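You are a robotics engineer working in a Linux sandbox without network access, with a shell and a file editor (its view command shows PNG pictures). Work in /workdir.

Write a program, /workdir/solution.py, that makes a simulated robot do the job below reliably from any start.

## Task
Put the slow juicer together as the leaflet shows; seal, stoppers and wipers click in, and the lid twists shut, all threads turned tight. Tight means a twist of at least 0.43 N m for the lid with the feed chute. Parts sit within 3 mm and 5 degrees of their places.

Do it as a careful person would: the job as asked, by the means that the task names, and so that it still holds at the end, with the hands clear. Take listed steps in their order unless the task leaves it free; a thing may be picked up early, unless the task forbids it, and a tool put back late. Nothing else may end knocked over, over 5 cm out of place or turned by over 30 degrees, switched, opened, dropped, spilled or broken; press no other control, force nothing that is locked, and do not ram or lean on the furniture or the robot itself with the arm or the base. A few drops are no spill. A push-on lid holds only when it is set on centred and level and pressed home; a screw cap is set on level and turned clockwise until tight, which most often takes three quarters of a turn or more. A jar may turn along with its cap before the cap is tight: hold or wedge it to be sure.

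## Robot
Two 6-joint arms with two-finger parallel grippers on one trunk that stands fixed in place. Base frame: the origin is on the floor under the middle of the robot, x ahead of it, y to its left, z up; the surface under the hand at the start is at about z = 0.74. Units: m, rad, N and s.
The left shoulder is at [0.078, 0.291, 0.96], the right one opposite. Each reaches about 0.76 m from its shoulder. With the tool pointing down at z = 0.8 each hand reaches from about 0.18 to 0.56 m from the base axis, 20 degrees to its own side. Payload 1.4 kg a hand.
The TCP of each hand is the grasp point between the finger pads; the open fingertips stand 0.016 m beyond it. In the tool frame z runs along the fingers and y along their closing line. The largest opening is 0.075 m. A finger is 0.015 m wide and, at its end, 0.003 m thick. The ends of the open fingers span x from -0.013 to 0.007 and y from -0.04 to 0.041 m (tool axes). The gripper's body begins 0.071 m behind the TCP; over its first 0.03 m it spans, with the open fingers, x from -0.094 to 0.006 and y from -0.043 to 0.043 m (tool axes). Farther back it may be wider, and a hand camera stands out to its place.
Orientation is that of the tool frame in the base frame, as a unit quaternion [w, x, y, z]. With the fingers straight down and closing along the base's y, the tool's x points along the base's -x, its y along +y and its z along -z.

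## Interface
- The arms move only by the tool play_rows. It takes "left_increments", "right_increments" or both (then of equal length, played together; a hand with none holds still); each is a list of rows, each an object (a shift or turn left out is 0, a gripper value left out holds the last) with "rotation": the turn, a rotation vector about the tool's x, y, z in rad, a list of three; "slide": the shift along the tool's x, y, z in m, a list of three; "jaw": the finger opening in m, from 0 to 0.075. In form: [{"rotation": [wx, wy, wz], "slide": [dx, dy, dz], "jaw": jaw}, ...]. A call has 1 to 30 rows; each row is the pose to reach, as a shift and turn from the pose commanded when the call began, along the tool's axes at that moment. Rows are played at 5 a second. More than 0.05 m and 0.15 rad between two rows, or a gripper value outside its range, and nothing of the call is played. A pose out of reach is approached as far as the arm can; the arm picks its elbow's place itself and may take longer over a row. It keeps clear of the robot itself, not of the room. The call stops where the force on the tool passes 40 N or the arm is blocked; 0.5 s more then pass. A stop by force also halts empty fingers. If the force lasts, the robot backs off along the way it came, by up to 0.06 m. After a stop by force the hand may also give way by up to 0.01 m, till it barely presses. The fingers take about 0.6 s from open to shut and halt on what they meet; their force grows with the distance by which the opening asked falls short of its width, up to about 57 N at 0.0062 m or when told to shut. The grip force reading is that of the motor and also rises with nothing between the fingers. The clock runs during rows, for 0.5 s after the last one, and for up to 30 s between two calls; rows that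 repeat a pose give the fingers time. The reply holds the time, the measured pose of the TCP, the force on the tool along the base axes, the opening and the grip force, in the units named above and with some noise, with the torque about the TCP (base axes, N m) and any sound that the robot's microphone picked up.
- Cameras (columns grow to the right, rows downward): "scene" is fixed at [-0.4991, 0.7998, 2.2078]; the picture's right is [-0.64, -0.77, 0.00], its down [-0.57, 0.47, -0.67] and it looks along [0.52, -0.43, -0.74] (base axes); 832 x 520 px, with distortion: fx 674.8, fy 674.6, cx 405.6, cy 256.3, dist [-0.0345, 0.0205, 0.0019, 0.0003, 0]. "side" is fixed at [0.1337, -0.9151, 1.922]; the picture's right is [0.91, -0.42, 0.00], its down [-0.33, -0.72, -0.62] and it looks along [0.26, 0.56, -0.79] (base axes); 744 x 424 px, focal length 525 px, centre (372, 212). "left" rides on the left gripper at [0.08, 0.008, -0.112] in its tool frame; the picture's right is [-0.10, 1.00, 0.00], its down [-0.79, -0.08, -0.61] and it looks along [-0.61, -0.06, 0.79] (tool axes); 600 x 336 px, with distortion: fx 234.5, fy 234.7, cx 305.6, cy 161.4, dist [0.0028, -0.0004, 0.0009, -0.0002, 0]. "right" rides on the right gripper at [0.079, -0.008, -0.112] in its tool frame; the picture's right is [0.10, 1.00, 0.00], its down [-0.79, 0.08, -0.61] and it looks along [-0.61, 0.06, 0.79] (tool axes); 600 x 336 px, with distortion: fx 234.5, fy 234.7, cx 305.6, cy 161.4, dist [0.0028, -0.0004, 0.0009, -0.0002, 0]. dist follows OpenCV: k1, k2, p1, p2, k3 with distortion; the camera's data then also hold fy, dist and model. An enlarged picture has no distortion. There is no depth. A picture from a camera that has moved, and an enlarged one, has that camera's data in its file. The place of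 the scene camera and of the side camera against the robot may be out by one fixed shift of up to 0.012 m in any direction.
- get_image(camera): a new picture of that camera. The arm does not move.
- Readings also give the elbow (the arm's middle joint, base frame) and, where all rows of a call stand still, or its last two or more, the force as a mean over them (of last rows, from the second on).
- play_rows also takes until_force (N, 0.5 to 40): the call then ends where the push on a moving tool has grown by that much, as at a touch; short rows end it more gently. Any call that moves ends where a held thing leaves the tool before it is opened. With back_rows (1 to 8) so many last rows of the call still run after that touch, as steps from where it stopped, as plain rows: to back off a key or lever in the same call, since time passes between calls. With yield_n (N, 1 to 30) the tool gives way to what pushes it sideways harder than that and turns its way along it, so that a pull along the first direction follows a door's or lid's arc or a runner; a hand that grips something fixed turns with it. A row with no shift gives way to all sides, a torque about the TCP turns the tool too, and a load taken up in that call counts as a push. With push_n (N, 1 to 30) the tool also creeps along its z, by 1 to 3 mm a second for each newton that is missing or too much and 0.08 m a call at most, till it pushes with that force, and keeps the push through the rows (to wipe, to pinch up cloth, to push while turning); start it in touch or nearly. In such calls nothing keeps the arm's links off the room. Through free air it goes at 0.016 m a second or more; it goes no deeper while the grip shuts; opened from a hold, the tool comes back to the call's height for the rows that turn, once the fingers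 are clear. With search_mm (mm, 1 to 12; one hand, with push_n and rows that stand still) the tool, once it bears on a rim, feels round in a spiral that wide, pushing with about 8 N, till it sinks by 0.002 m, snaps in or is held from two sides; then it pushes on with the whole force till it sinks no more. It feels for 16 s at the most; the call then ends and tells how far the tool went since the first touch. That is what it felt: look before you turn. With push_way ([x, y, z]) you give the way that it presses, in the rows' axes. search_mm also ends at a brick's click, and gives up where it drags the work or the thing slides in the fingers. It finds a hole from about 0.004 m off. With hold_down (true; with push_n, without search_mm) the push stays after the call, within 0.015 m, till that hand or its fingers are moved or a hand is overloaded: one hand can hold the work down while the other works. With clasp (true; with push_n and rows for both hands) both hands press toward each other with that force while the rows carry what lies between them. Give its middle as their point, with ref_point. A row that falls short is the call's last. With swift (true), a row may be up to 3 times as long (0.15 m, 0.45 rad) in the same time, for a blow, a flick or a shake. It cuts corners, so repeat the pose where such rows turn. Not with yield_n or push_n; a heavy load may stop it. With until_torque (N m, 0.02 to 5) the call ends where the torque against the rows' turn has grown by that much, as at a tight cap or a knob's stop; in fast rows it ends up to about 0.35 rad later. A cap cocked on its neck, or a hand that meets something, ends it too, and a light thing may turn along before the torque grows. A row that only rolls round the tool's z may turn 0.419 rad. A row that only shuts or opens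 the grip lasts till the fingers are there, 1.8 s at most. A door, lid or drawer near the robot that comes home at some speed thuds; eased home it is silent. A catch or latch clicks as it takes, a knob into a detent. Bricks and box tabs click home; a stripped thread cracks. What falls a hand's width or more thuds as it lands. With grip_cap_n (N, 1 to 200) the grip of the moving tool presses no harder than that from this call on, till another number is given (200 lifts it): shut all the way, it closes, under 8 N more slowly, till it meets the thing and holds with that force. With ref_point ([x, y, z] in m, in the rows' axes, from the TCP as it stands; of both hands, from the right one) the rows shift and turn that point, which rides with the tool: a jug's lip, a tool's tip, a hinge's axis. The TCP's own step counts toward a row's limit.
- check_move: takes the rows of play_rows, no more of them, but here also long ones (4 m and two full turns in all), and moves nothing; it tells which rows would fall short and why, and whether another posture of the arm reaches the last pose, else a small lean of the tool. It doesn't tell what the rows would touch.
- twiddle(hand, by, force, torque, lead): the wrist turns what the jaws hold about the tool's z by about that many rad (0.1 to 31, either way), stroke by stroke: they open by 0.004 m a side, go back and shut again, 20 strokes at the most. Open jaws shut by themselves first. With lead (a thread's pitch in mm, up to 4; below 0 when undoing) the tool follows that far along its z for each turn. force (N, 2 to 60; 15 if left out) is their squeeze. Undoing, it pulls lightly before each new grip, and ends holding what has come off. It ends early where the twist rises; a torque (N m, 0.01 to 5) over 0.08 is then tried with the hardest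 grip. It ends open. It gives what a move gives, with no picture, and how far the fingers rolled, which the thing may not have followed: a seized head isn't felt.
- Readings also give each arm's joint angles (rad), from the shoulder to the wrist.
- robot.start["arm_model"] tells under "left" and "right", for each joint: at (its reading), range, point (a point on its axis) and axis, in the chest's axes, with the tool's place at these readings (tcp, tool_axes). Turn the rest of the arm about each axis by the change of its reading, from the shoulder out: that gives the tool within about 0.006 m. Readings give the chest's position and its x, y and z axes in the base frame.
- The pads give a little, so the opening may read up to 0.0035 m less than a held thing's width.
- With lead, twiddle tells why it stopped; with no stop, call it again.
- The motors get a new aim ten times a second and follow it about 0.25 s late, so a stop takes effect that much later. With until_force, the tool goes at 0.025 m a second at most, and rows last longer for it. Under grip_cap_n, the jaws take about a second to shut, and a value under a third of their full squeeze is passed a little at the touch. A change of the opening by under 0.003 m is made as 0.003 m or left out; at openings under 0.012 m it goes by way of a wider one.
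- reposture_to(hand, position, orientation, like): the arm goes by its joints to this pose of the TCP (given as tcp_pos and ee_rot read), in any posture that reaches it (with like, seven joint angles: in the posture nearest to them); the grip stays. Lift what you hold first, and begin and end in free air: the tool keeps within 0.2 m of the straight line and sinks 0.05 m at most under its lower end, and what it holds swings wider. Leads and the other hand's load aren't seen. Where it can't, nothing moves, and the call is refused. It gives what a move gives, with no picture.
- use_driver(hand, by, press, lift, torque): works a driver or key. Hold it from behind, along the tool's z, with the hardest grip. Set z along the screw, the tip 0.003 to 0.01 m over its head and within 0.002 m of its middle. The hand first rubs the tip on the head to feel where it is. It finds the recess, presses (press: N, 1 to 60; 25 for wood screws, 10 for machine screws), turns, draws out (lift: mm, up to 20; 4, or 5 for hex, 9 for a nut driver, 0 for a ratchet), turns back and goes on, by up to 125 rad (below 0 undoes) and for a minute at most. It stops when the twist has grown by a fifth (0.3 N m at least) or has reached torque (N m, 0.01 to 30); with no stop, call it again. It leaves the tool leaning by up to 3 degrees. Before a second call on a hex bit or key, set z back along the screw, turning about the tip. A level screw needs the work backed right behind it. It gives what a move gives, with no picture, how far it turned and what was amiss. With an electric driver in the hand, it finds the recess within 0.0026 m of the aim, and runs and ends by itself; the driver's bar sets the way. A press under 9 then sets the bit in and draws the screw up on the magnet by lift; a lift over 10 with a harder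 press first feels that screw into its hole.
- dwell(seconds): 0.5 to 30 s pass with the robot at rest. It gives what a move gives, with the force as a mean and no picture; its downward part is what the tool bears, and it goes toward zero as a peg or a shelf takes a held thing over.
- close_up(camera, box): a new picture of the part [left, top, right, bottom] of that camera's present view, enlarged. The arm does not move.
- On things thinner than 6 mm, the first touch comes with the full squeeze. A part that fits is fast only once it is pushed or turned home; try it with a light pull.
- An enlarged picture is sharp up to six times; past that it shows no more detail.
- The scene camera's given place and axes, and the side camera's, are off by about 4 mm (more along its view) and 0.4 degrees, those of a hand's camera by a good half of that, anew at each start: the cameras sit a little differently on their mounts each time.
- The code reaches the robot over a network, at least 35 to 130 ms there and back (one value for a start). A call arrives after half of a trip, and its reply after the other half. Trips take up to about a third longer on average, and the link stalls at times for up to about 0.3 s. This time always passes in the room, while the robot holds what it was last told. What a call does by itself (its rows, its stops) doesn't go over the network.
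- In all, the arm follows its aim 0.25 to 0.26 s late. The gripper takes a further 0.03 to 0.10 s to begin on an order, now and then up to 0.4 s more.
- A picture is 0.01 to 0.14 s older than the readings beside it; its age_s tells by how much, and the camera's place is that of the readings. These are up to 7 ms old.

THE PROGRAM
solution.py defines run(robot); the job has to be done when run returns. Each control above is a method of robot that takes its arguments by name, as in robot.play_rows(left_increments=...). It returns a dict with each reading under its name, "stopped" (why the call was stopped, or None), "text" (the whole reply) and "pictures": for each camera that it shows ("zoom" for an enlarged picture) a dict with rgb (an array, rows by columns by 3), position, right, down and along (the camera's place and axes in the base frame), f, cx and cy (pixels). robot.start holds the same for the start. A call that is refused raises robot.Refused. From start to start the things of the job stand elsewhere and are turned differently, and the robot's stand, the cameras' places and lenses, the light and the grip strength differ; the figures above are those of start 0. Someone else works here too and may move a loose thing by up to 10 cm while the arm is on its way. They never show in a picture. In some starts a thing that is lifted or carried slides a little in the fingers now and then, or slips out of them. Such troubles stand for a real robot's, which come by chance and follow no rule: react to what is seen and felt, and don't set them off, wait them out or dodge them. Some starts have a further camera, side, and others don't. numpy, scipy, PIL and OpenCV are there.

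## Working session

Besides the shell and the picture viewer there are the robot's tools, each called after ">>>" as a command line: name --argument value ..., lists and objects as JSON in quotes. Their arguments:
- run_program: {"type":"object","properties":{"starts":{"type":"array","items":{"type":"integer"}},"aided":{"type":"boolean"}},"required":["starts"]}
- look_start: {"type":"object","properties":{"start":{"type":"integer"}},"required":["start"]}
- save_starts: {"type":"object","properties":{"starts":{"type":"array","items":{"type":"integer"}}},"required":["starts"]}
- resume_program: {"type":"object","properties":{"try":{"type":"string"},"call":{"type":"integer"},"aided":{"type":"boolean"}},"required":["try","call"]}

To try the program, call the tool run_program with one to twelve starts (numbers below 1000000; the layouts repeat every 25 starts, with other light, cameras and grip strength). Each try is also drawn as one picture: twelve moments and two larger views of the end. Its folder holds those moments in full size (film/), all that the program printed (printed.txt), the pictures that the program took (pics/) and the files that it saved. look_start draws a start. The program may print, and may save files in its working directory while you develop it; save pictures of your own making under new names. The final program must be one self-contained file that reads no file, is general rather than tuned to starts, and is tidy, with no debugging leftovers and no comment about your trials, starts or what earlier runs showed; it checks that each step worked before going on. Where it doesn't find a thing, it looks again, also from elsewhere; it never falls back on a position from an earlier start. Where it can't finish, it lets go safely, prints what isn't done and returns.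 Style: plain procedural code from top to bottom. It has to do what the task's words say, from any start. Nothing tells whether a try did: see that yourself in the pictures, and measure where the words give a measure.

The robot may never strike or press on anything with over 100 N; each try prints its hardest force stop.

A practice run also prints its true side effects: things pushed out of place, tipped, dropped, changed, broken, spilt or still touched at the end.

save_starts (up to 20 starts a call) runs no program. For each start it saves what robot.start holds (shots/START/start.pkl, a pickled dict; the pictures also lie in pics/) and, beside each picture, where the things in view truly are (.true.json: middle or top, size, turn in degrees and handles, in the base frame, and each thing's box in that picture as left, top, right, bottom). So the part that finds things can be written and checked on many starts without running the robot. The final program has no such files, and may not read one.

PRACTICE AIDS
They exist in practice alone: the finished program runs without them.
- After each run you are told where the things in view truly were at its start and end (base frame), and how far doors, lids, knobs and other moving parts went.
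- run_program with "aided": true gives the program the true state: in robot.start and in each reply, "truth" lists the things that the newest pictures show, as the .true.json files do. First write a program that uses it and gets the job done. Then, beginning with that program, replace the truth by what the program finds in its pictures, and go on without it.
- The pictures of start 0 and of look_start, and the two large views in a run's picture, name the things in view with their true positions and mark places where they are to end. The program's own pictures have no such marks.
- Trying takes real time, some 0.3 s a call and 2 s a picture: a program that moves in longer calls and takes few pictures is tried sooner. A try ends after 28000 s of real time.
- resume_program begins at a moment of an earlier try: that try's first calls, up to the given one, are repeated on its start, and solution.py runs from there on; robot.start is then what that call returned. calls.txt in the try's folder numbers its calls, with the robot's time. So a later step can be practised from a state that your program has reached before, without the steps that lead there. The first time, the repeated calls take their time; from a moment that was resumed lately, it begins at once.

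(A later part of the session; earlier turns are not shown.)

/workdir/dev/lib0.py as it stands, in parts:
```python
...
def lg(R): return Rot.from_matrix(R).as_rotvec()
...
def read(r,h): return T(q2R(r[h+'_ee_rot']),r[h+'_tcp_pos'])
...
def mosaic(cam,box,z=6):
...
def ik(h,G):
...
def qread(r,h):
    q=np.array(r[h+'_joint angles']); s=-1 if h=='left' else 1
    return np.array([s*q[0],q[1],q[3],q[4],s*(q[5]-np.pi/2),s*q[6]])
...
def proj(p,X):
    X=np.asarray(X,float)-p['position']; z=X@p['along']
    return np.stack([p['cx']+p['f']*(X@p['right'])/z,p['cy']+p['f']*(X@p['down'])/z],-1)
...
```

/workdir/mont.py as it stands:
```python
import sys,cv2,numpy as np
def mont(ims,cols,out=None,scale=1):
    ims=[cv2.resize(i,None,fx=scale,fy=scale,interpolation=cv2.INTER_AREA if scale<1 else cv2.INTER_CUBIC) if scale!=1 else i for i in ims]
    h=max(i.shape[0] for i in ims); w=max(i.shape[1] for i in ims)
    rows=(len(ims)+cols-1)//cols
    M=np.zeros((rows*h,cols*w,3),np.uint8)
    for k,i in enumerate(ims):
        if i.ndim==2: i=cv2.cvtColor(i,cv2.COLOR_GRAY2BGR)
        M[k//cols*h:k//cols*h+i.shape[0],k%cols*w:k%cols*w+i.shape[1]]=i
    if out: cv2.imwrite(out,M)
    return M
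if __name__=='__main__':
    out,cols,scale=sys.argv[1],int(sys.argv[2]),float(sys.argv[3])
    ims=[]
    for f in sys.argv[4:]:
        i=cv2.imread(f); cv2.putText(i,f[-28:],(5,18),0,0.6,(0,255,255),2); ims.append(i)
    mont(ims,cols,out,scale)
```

View /workdir/v/b.png

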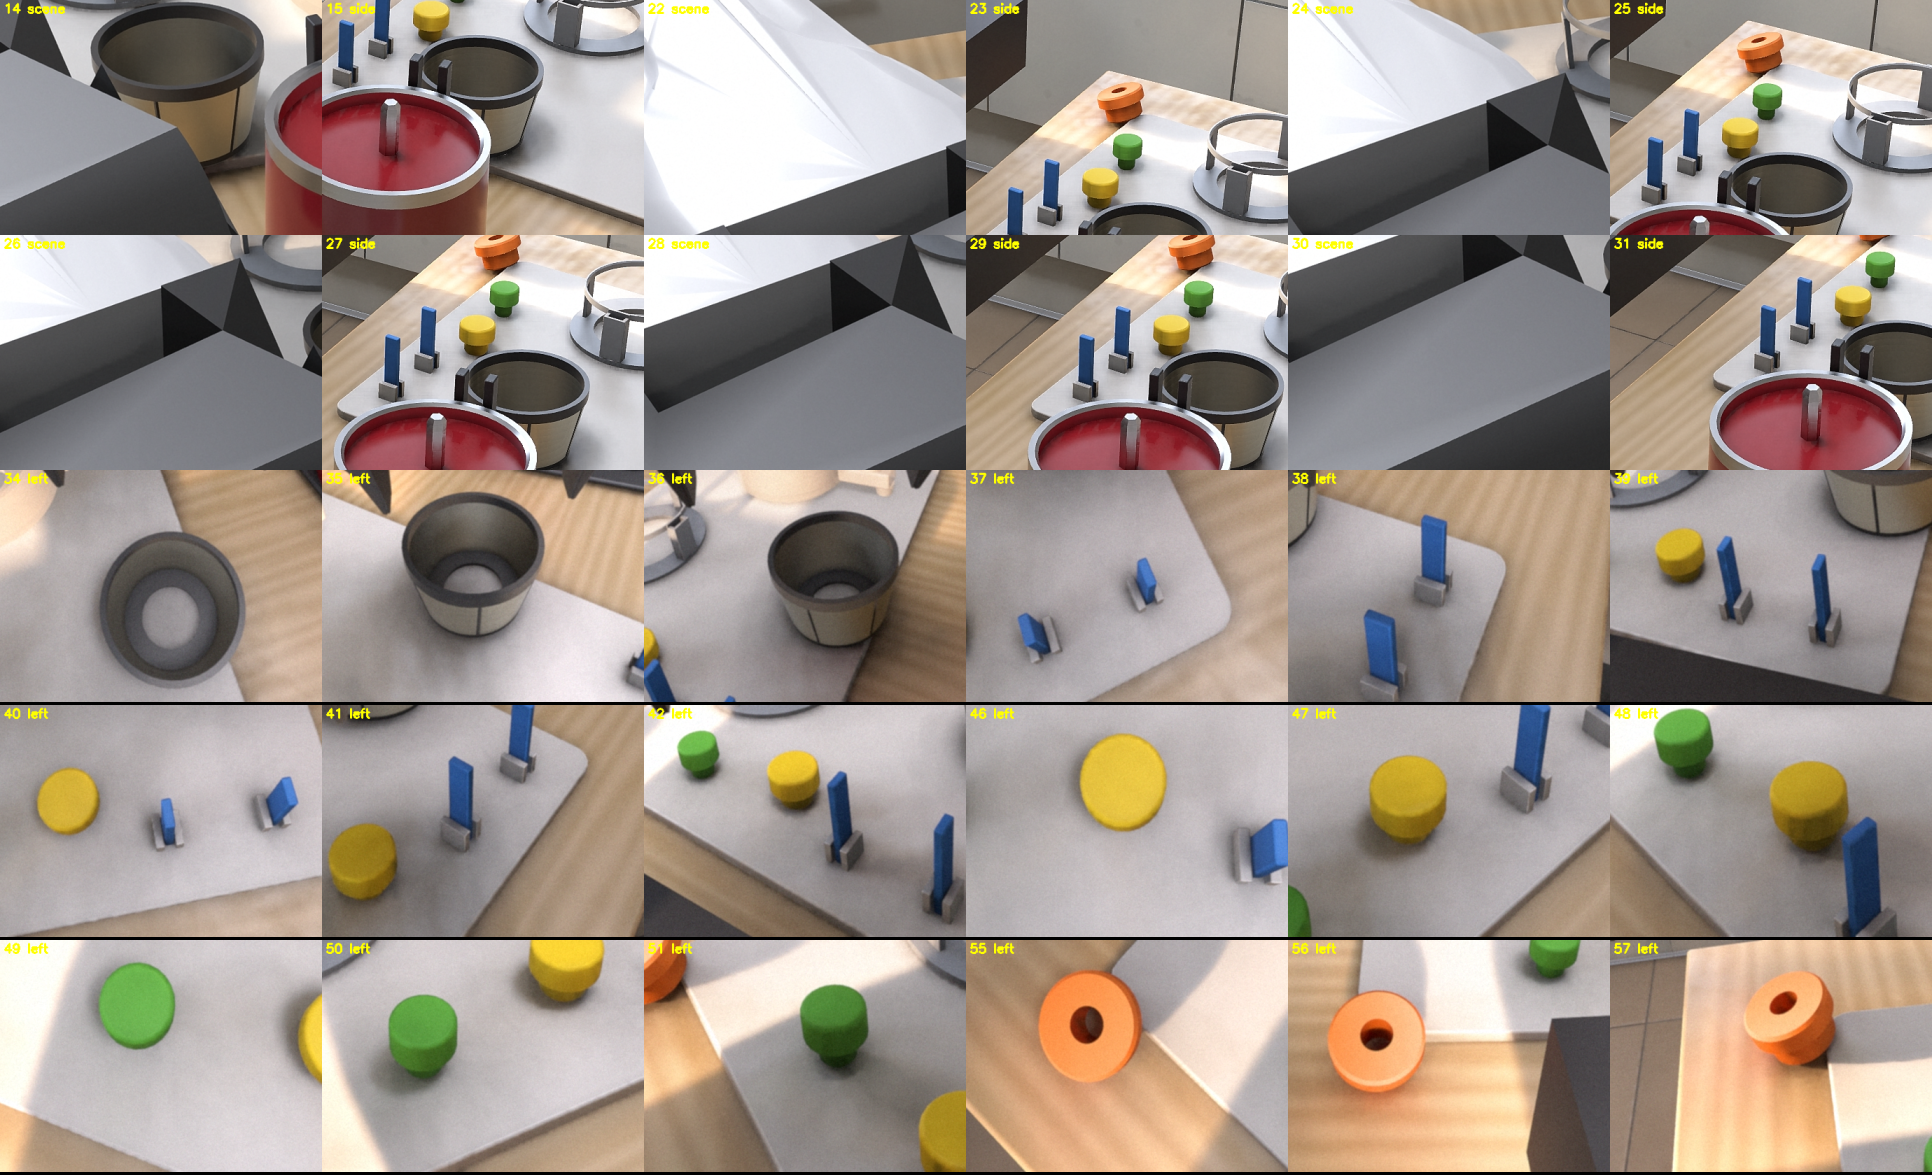

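View /workdir/v/a.png

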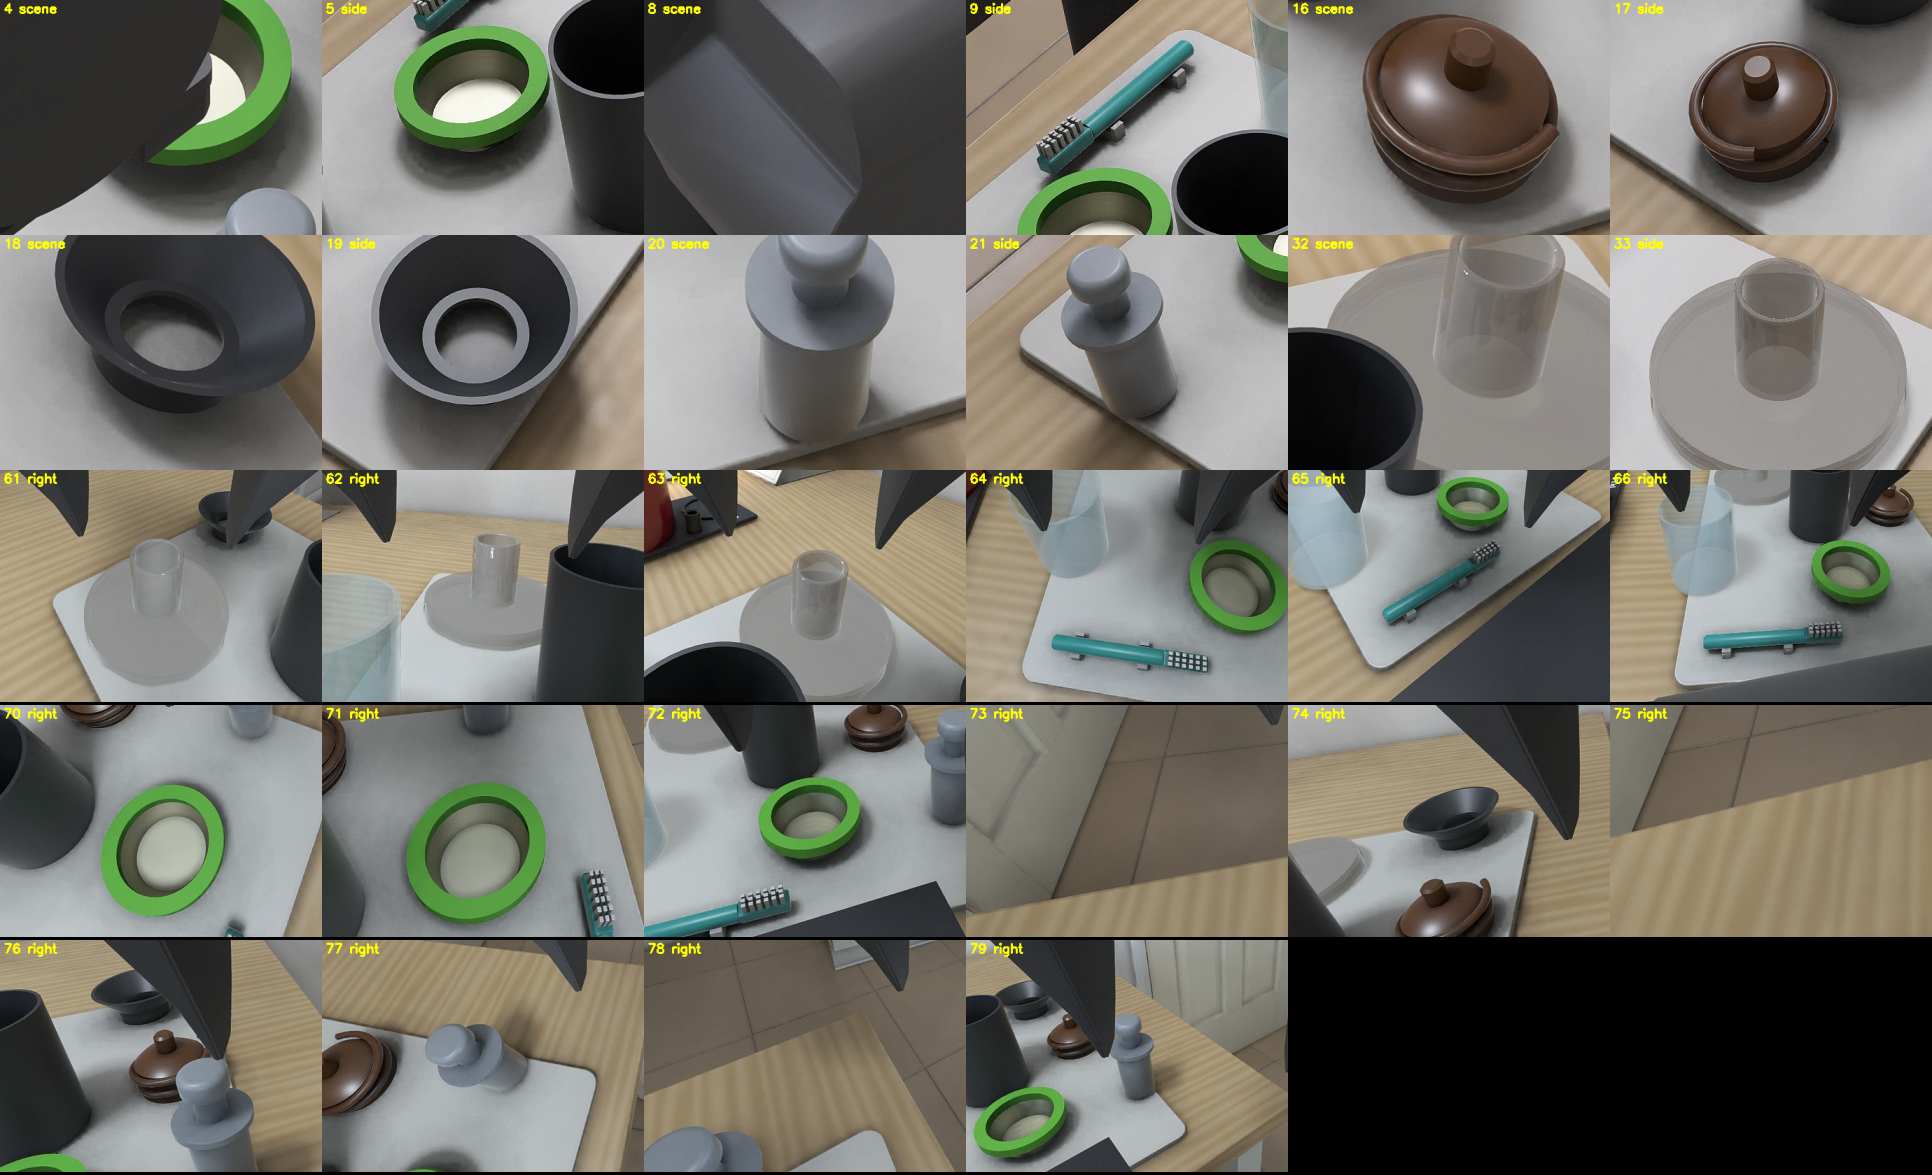

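```bash
cd /workdir; python3 - <<'EOF'
exec(open('/workdir/dev/lib0.py').read())
st,V=pickle.load(open('dev/views13.pkl','rb'))
for i,(t,c,p,r) in enumerate(V):
    if r is None: continue
    G=r['cmd'][c]; M=read(r,c); 
    ex=[(k,v) for k,v in r.items() if 'reach' in k or 'short' in k or 'clear' in k]
    q=ik(c,G)
    print(i,c[0],G[:3,3].round(3),((M[:3,3]-G[:3,3])*1000).round(1),np.degrees(lg(M[:3,:3]@G[:3,:3].T)).round(1),np.degrees(qread(r,c)-q).round(1),str(ex)[60:200])
EOF
```

```text
34 l [0.414 0.198 0.96 ] [-0.2 -0.   0.6] [-0.3 -0.6  0.6] [ 0.1 -0.9  1.1 -0.9  0.2 -0.4] 
35 l [0.366 0.253 0.9  ] [ 1.1 -0.2  4. ] [ 0.1 -0.6  0.3] [-0.2 -0.7 -0.2  0.2 -0.2 -0.4] 
36 l [0.278 0.148 0.959] [-0.8  0.5  0.7] [-0.3  0.2  0.1] [ 0.2 -0.2 -0.   0.2  0.3 -0. ] 
37 l [0.297 0.208 0.919] [ 0.9 -0.8  2.8] [-0.1 -0.7  0.2] [-0.1 -0.5 -0.2 -0.  -0.2 -0.3] 
38 l [0.248 0.27  0.898] [1.6 0.4 2.5] [ 0.3 -0.5  0.3] [-0.2 -0.3 -0.4  0.2 -0.5 -0.3] 
39 l [0.152 0.173 0.957] [-0.6 -0.8  1.2] [-0.5  0.1  0.1] [-0.  -0.3 -0.2  0.   0.3 -0.1] 
40 l [0.303 0.27  0.919] [ 1.8 -0.8  3.2] [ 0.2 -0.8  0. ] [-0.3 -0.5 -0.4  0.1 -0.3 -0.3] 
41 l [0.24  0.318 0.898] [1.9 1.1 3. ] [ 0.5 -0.6  0.1] [-0.1 -0.4 -0.5  0.2 -0.3 -0.1] 
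42 l [0.199 0.221 0.921] [ 0.8 -1.2  2.7] [-0.3 -0.3  0.1] [ 0.  -0.3 -0.5  0.3  0.1 -0.1] 
43 l [0.521 0.357 0.909] [-0.1 -1.3 -5.6] [0.1 1.1 0.3] [-0.2  1.2 -0.8  0.6 -0.4 -0.5] 
44 l [0.373 0.32  0.896] [2.2 0.7 3.4] [-0.2 -0.8 -0.2] [ 0.3 -0.4 -0.3 -0.   0.6  0.2] 
45 l [0.515 0.274 0.903] [ 1.  -0.8  6.4] [-0.4 -0.8 -0.1] [ 0.  -0.7 -0.3  0.3  0.3  0. ] 
46 l [0.326 0.322 0.905] [ 1.4 -0.5  4.2] [ 0.3 -0.8 -0.1] [-0.3 -0.8 -0.2  0.2 -0.3 -0.2] 
47 l [0.236 0.374 0.914] [0.5 0.4 2.6] [ 0.4 -0.5 -0. ] [-0.1 -0.5 -0.2  0.1 -0.2 -0.1] 
48 l [0.235 0.253 0.907] [ 1.1 -1.4  2.4] [-0.7 -0.4  0. ] [ 0.2 -0.5 -0.4  0.   0.6  0.2] 
49 l [0.317 0.399 0.905] [2.2 1.1 4.4] [ 0.7 -0.5 -0.1] [-0.1 -0.4 -0.7  0.3 -0.4 -0.1] 
50 l [0.216 0.423 0.914] [1.3 0.2 2.7] [ 0.6 -0.3  0.2] [-0.4 -0.5 -0.3  0.1 -0.3 -0.6] 
51 l [0.248 0.307 0.907] [ 1.  -1.4  2.1] [-0.5 -0.7  0.1] [-0.1 -0.6 -0.1  0.1  0.5 -0.2] 
52 l [0.434 0.422 0.914] [ 0.2 -0.6 -2. ] [0.4 0.4 0.1] [-0.2  0.4 -0.   0.1 -0.5 -0.4] 
53 l [0.356 0.439 0.893] [2.3 1.4 5.2] [ 0.8 -0.5  0.2] [-0.2 -0.5 -0.6  0.2 -0.5 -0.3] 
54 l [0.373 0.358 0.887] [2.9 0.8 3.8] [-0.3 -0.8  0.1] [ 0.2 -0.4 -0.4  0.   0.4  0.1] 
55 l [0.262 0.502 0.901] [0.2 1.8 3.4] [ 0.8 -0.2 -0. ] [-0.1 -0.6 -0.2  0.1 -0.5 -0.1] 
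56 l [0.16  0.483 0.91 ] [0.3 0.8 3. ] [ 0.8 -0.2  0.1] [-0.1 -0.8  0.  -0.  -0.2 -0.2] 
57 l [0.236 0.39  0.903] [ 1.8 -1.5  2.1] [-0.3 -0.6  0.1] [-0.1 -0.2 -0.3  0.3  0.5 -0.3] 
58 r [ 0.39  -0.224  0.898] [1.6 0.9 4.3] [ 0.4 -0.8 -0.5] [-0.1 -0.6 -0.2  0.1 -0.2  0.4] 
59 r [ 0.309 -0.208  0.916] [-0.4  1.   4.3] [ 0.7 -0.5  0.2] [-0.1 -0.9 -0.1  0.4 -0.6 -0.3] 
60 r [ 0.321 -0.29   0.911] [-0.3 -0.6  3.4] [-0.2 -0.5 -0.4] [-0.  -0.7 -0.1  0.3  0.2  0.4] 
61 r [ 0.496 -0.266  0.901] [ 0.6 -0.5  7.1] [ 0.5 -0.7  0.1] [-0.3 -0.8 -0.4  0.4 -0.5 -0.3] 
62 r [ 0.349 -0.309  0.888] [1.1 0.2 3.3] [ 0.1 -0.4 -0.5] [ 0.1 -0.4 -0.3  0.4  0.4  0.5] 
63 r [ 0.49  -0.348  0.896] [ 0.6 -1.3  5.1] [-0.2 -0.7 -0.3] [-0.1 -0.7 -0.1  0.1  0.1  0.2] 
64 r [ 0.284 -0.302  0.907] [-0.1  0.6  2.7] [ 0.2 -0.6  0.2] [ 0.  -0.8  0.   0.1 -0.2 -0.1] 
65 r [ 0.197 -0.249  0.916] [0.1 1.1 2.4] [ 0.3 -0.  -0.1] [ 0.1 -0.1 -0.5  0.5 -0.2  0.3] 
66 r [ 0.189 -0.369  0.909] [ 3.7 75.9 52.8] [  0.    3.7 -57.4] [ 44.6 -12.9  -6.5   1.3  30.5 100.6] ', "row 1 (row 1: the arm would meet the robot's body; short by 0.025 m and 0.0 rad)")]
67 r [ 0.459 -0.388  0.903] [-135.6 -139.2   37.8] [  0.5   3.2 -56.4] [-31.2 -14.3  14.8   2.4   0.5  25.3] 
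68 r [ 0.407 -0.36   0.89 ] [ -88.3 -111.3   39.2] [  0.6   3.7 -56.9] [-23.   -3.1  -5.7  23.4   4.3  35.3] 
69 r [ 0.391 -0.401  0.887] [-115.   -79.    45.5] [ -0.3   3.  -57.5] [-20.  -18.7   8.9   4.2  14.   35.7] 
70 r [ 0.345 -0.402  0.904] [-94.5 -40.6  46.1] [ -0.    3.2 -56.7] [-22.5 -15.    7.8  10.2   0.8  34.1] 
71 r [ 0.28  -0.324  0.913] [ -5.6 -39.6  44.4] [  5.3   5.2 -47.3] [-14.3   8.6 -17.4  24.8  -3.5  34.5] 
72 r [ 0.233 -0.434  0.906] [-73.4  31.7  45.1] [  4.7   4.7 -47.6] [ -8.6 -21.7   1.5  13.5   9.3  40.2] 
73 r [ 0.557 -0.42   0.887] [-168.7 -207.1   14.5] [  5.2   4.4 -47.3] [-32.1  -4.7   4.8  10.3  -0.3  15.9] 
74 r [ 0.502 -0.511  0.91 ] [-215.9 -140.3    7.9] [  5.1   5.4 -47.6] [-31.8 -14.1  20.5  -4.3   3.9  16.2] 
75 r [ 0.419 -0.439  0.894] [-135.2 -102.6   25.3] [  5.1   4.8 -47.2] [-26.8  -4.7   0.1  17.2   0.5  21.2] 
76 r [ 0.376 -0.51   0.889] [-175.6  -48.    28. ] [  4.4   4.5 -47.5] [-27.6 -17.7  13.9   3.8   5.8  20. ] 
77 r [ 0.331 -0.537  0.9  ] [-179.    -5.9   31.7] [  4.9   4.3 -46.9] [-30.8 -17.8  18.9   5.2   0.   16.1] 
78 r [ 0.299 -0.487  0.887] [-132.2    2.1   34.7] [  5.2   4.7 -47.4] [-21.5 -12.4   3.5  23.7   2.4  27.1] 
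79 r [ 0.237 -0.518  0.913] [-135.2   56.    40.8] [  5.    4.9 -47.5] [-23.9 -25.6   8.4  16.7   8.3  23.2] 
```

```bash
cd /workdir
cat > dev/prof.py <<'EOF'
exec(open('/workdir/dev/lib0.py').read())
import sys; sys.path.insert(0,'/workdir')
from mont import mont
def plane(p,O,U,V,ur,vr,s,step=10,label=''):
    us=np.arange(ur[0],ur[1],1/s); vs=np.arange(vr[1],vr[0],-1/s)
    X=O+us[None,:,None]*U/1000+vs[:,None,None]*V/1000
    uv=proj(p,X).astype(np.float32)
    im=cv2.remap(np.ascontiguousarray(p['rgb'][...,::-1]),uv[...,0],uv[...,1],cv2.INTER_CUBIC); ov=im.copy()
    for u in range(int(np.ceil(ur[0]/step))*step,int(ur[1]),step):
        x=int((u-ur[0])*s); cv2.line(ov,(x,0),(x,im.shape[0]),(255,255,0),1); cv2.putText(im,str(u),(x-8,im.shape[0]-4),0,0.35,(0,0,255),1); cv2.putText(ov,str(u),(x-8,im.shape[0]-4),0,0.35,(0,0,255),1)
    for v in range(int(np.ceil(vr[0]/step))*step,int(vr[1]),step):
        y=int((vr[1]-v)*s); cv2.line(ov,(0,y),(im.shape[1],y),(255,255,0),1)
        for i in(im,ov): cv2.putText(i,str(v),(0,y+4),0,0.35,(0,0,255),1)
    im=cv2.addWeighted(im,0.75,ov,0.25,0); cv2.putText(im,label,(30,14),0,0.5,(255,0,255),1); return im
def profile(p,O,ur,vr,s,step=10,label=''):
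    O=np.array(O,float); d=O-p['position']; U=np.array([d[1],-d[0],0]); U/=np.linalg.norm(U)
    return plane(p,O,U,np.array([0,0,1.]),ur,vr,s,step,label+' el%.0f'%np.degrees(np.arcsin(-d[2]/np.linalg.norm(d))))
EOF
python3 - <<'EOF'
exec(open('/workdir/dev/prof.py').read())
st,V=pickle.load(open('dev/views13.pkl','rb'))
ims=[]
for i,w,lo,hi,s in((5,55,-25,75,4),(17,50,-25,85,4.4),(19,60,-35,85,3.7),(21,55,-25,115,3.4),(33,75,-60,90,3),(3,60,-35,135,2.9),(11,85,-50,110,2.6),(13,70,-40,75,3.2),(15,60,-30,85,3.7),(27,24,-10,36,9),(25,24,-10,36,9),(29,30,-10,62,7)):
    t,c,p,r=V[i]; ims.append(profile(p,[*t['centre'][:2],0.748],(-w,w),(lo,hi),s,10 if s<6 else 5,t['name']))
mont(ims,4,'v/a.png')
EOF
```

```text
(no output)
```

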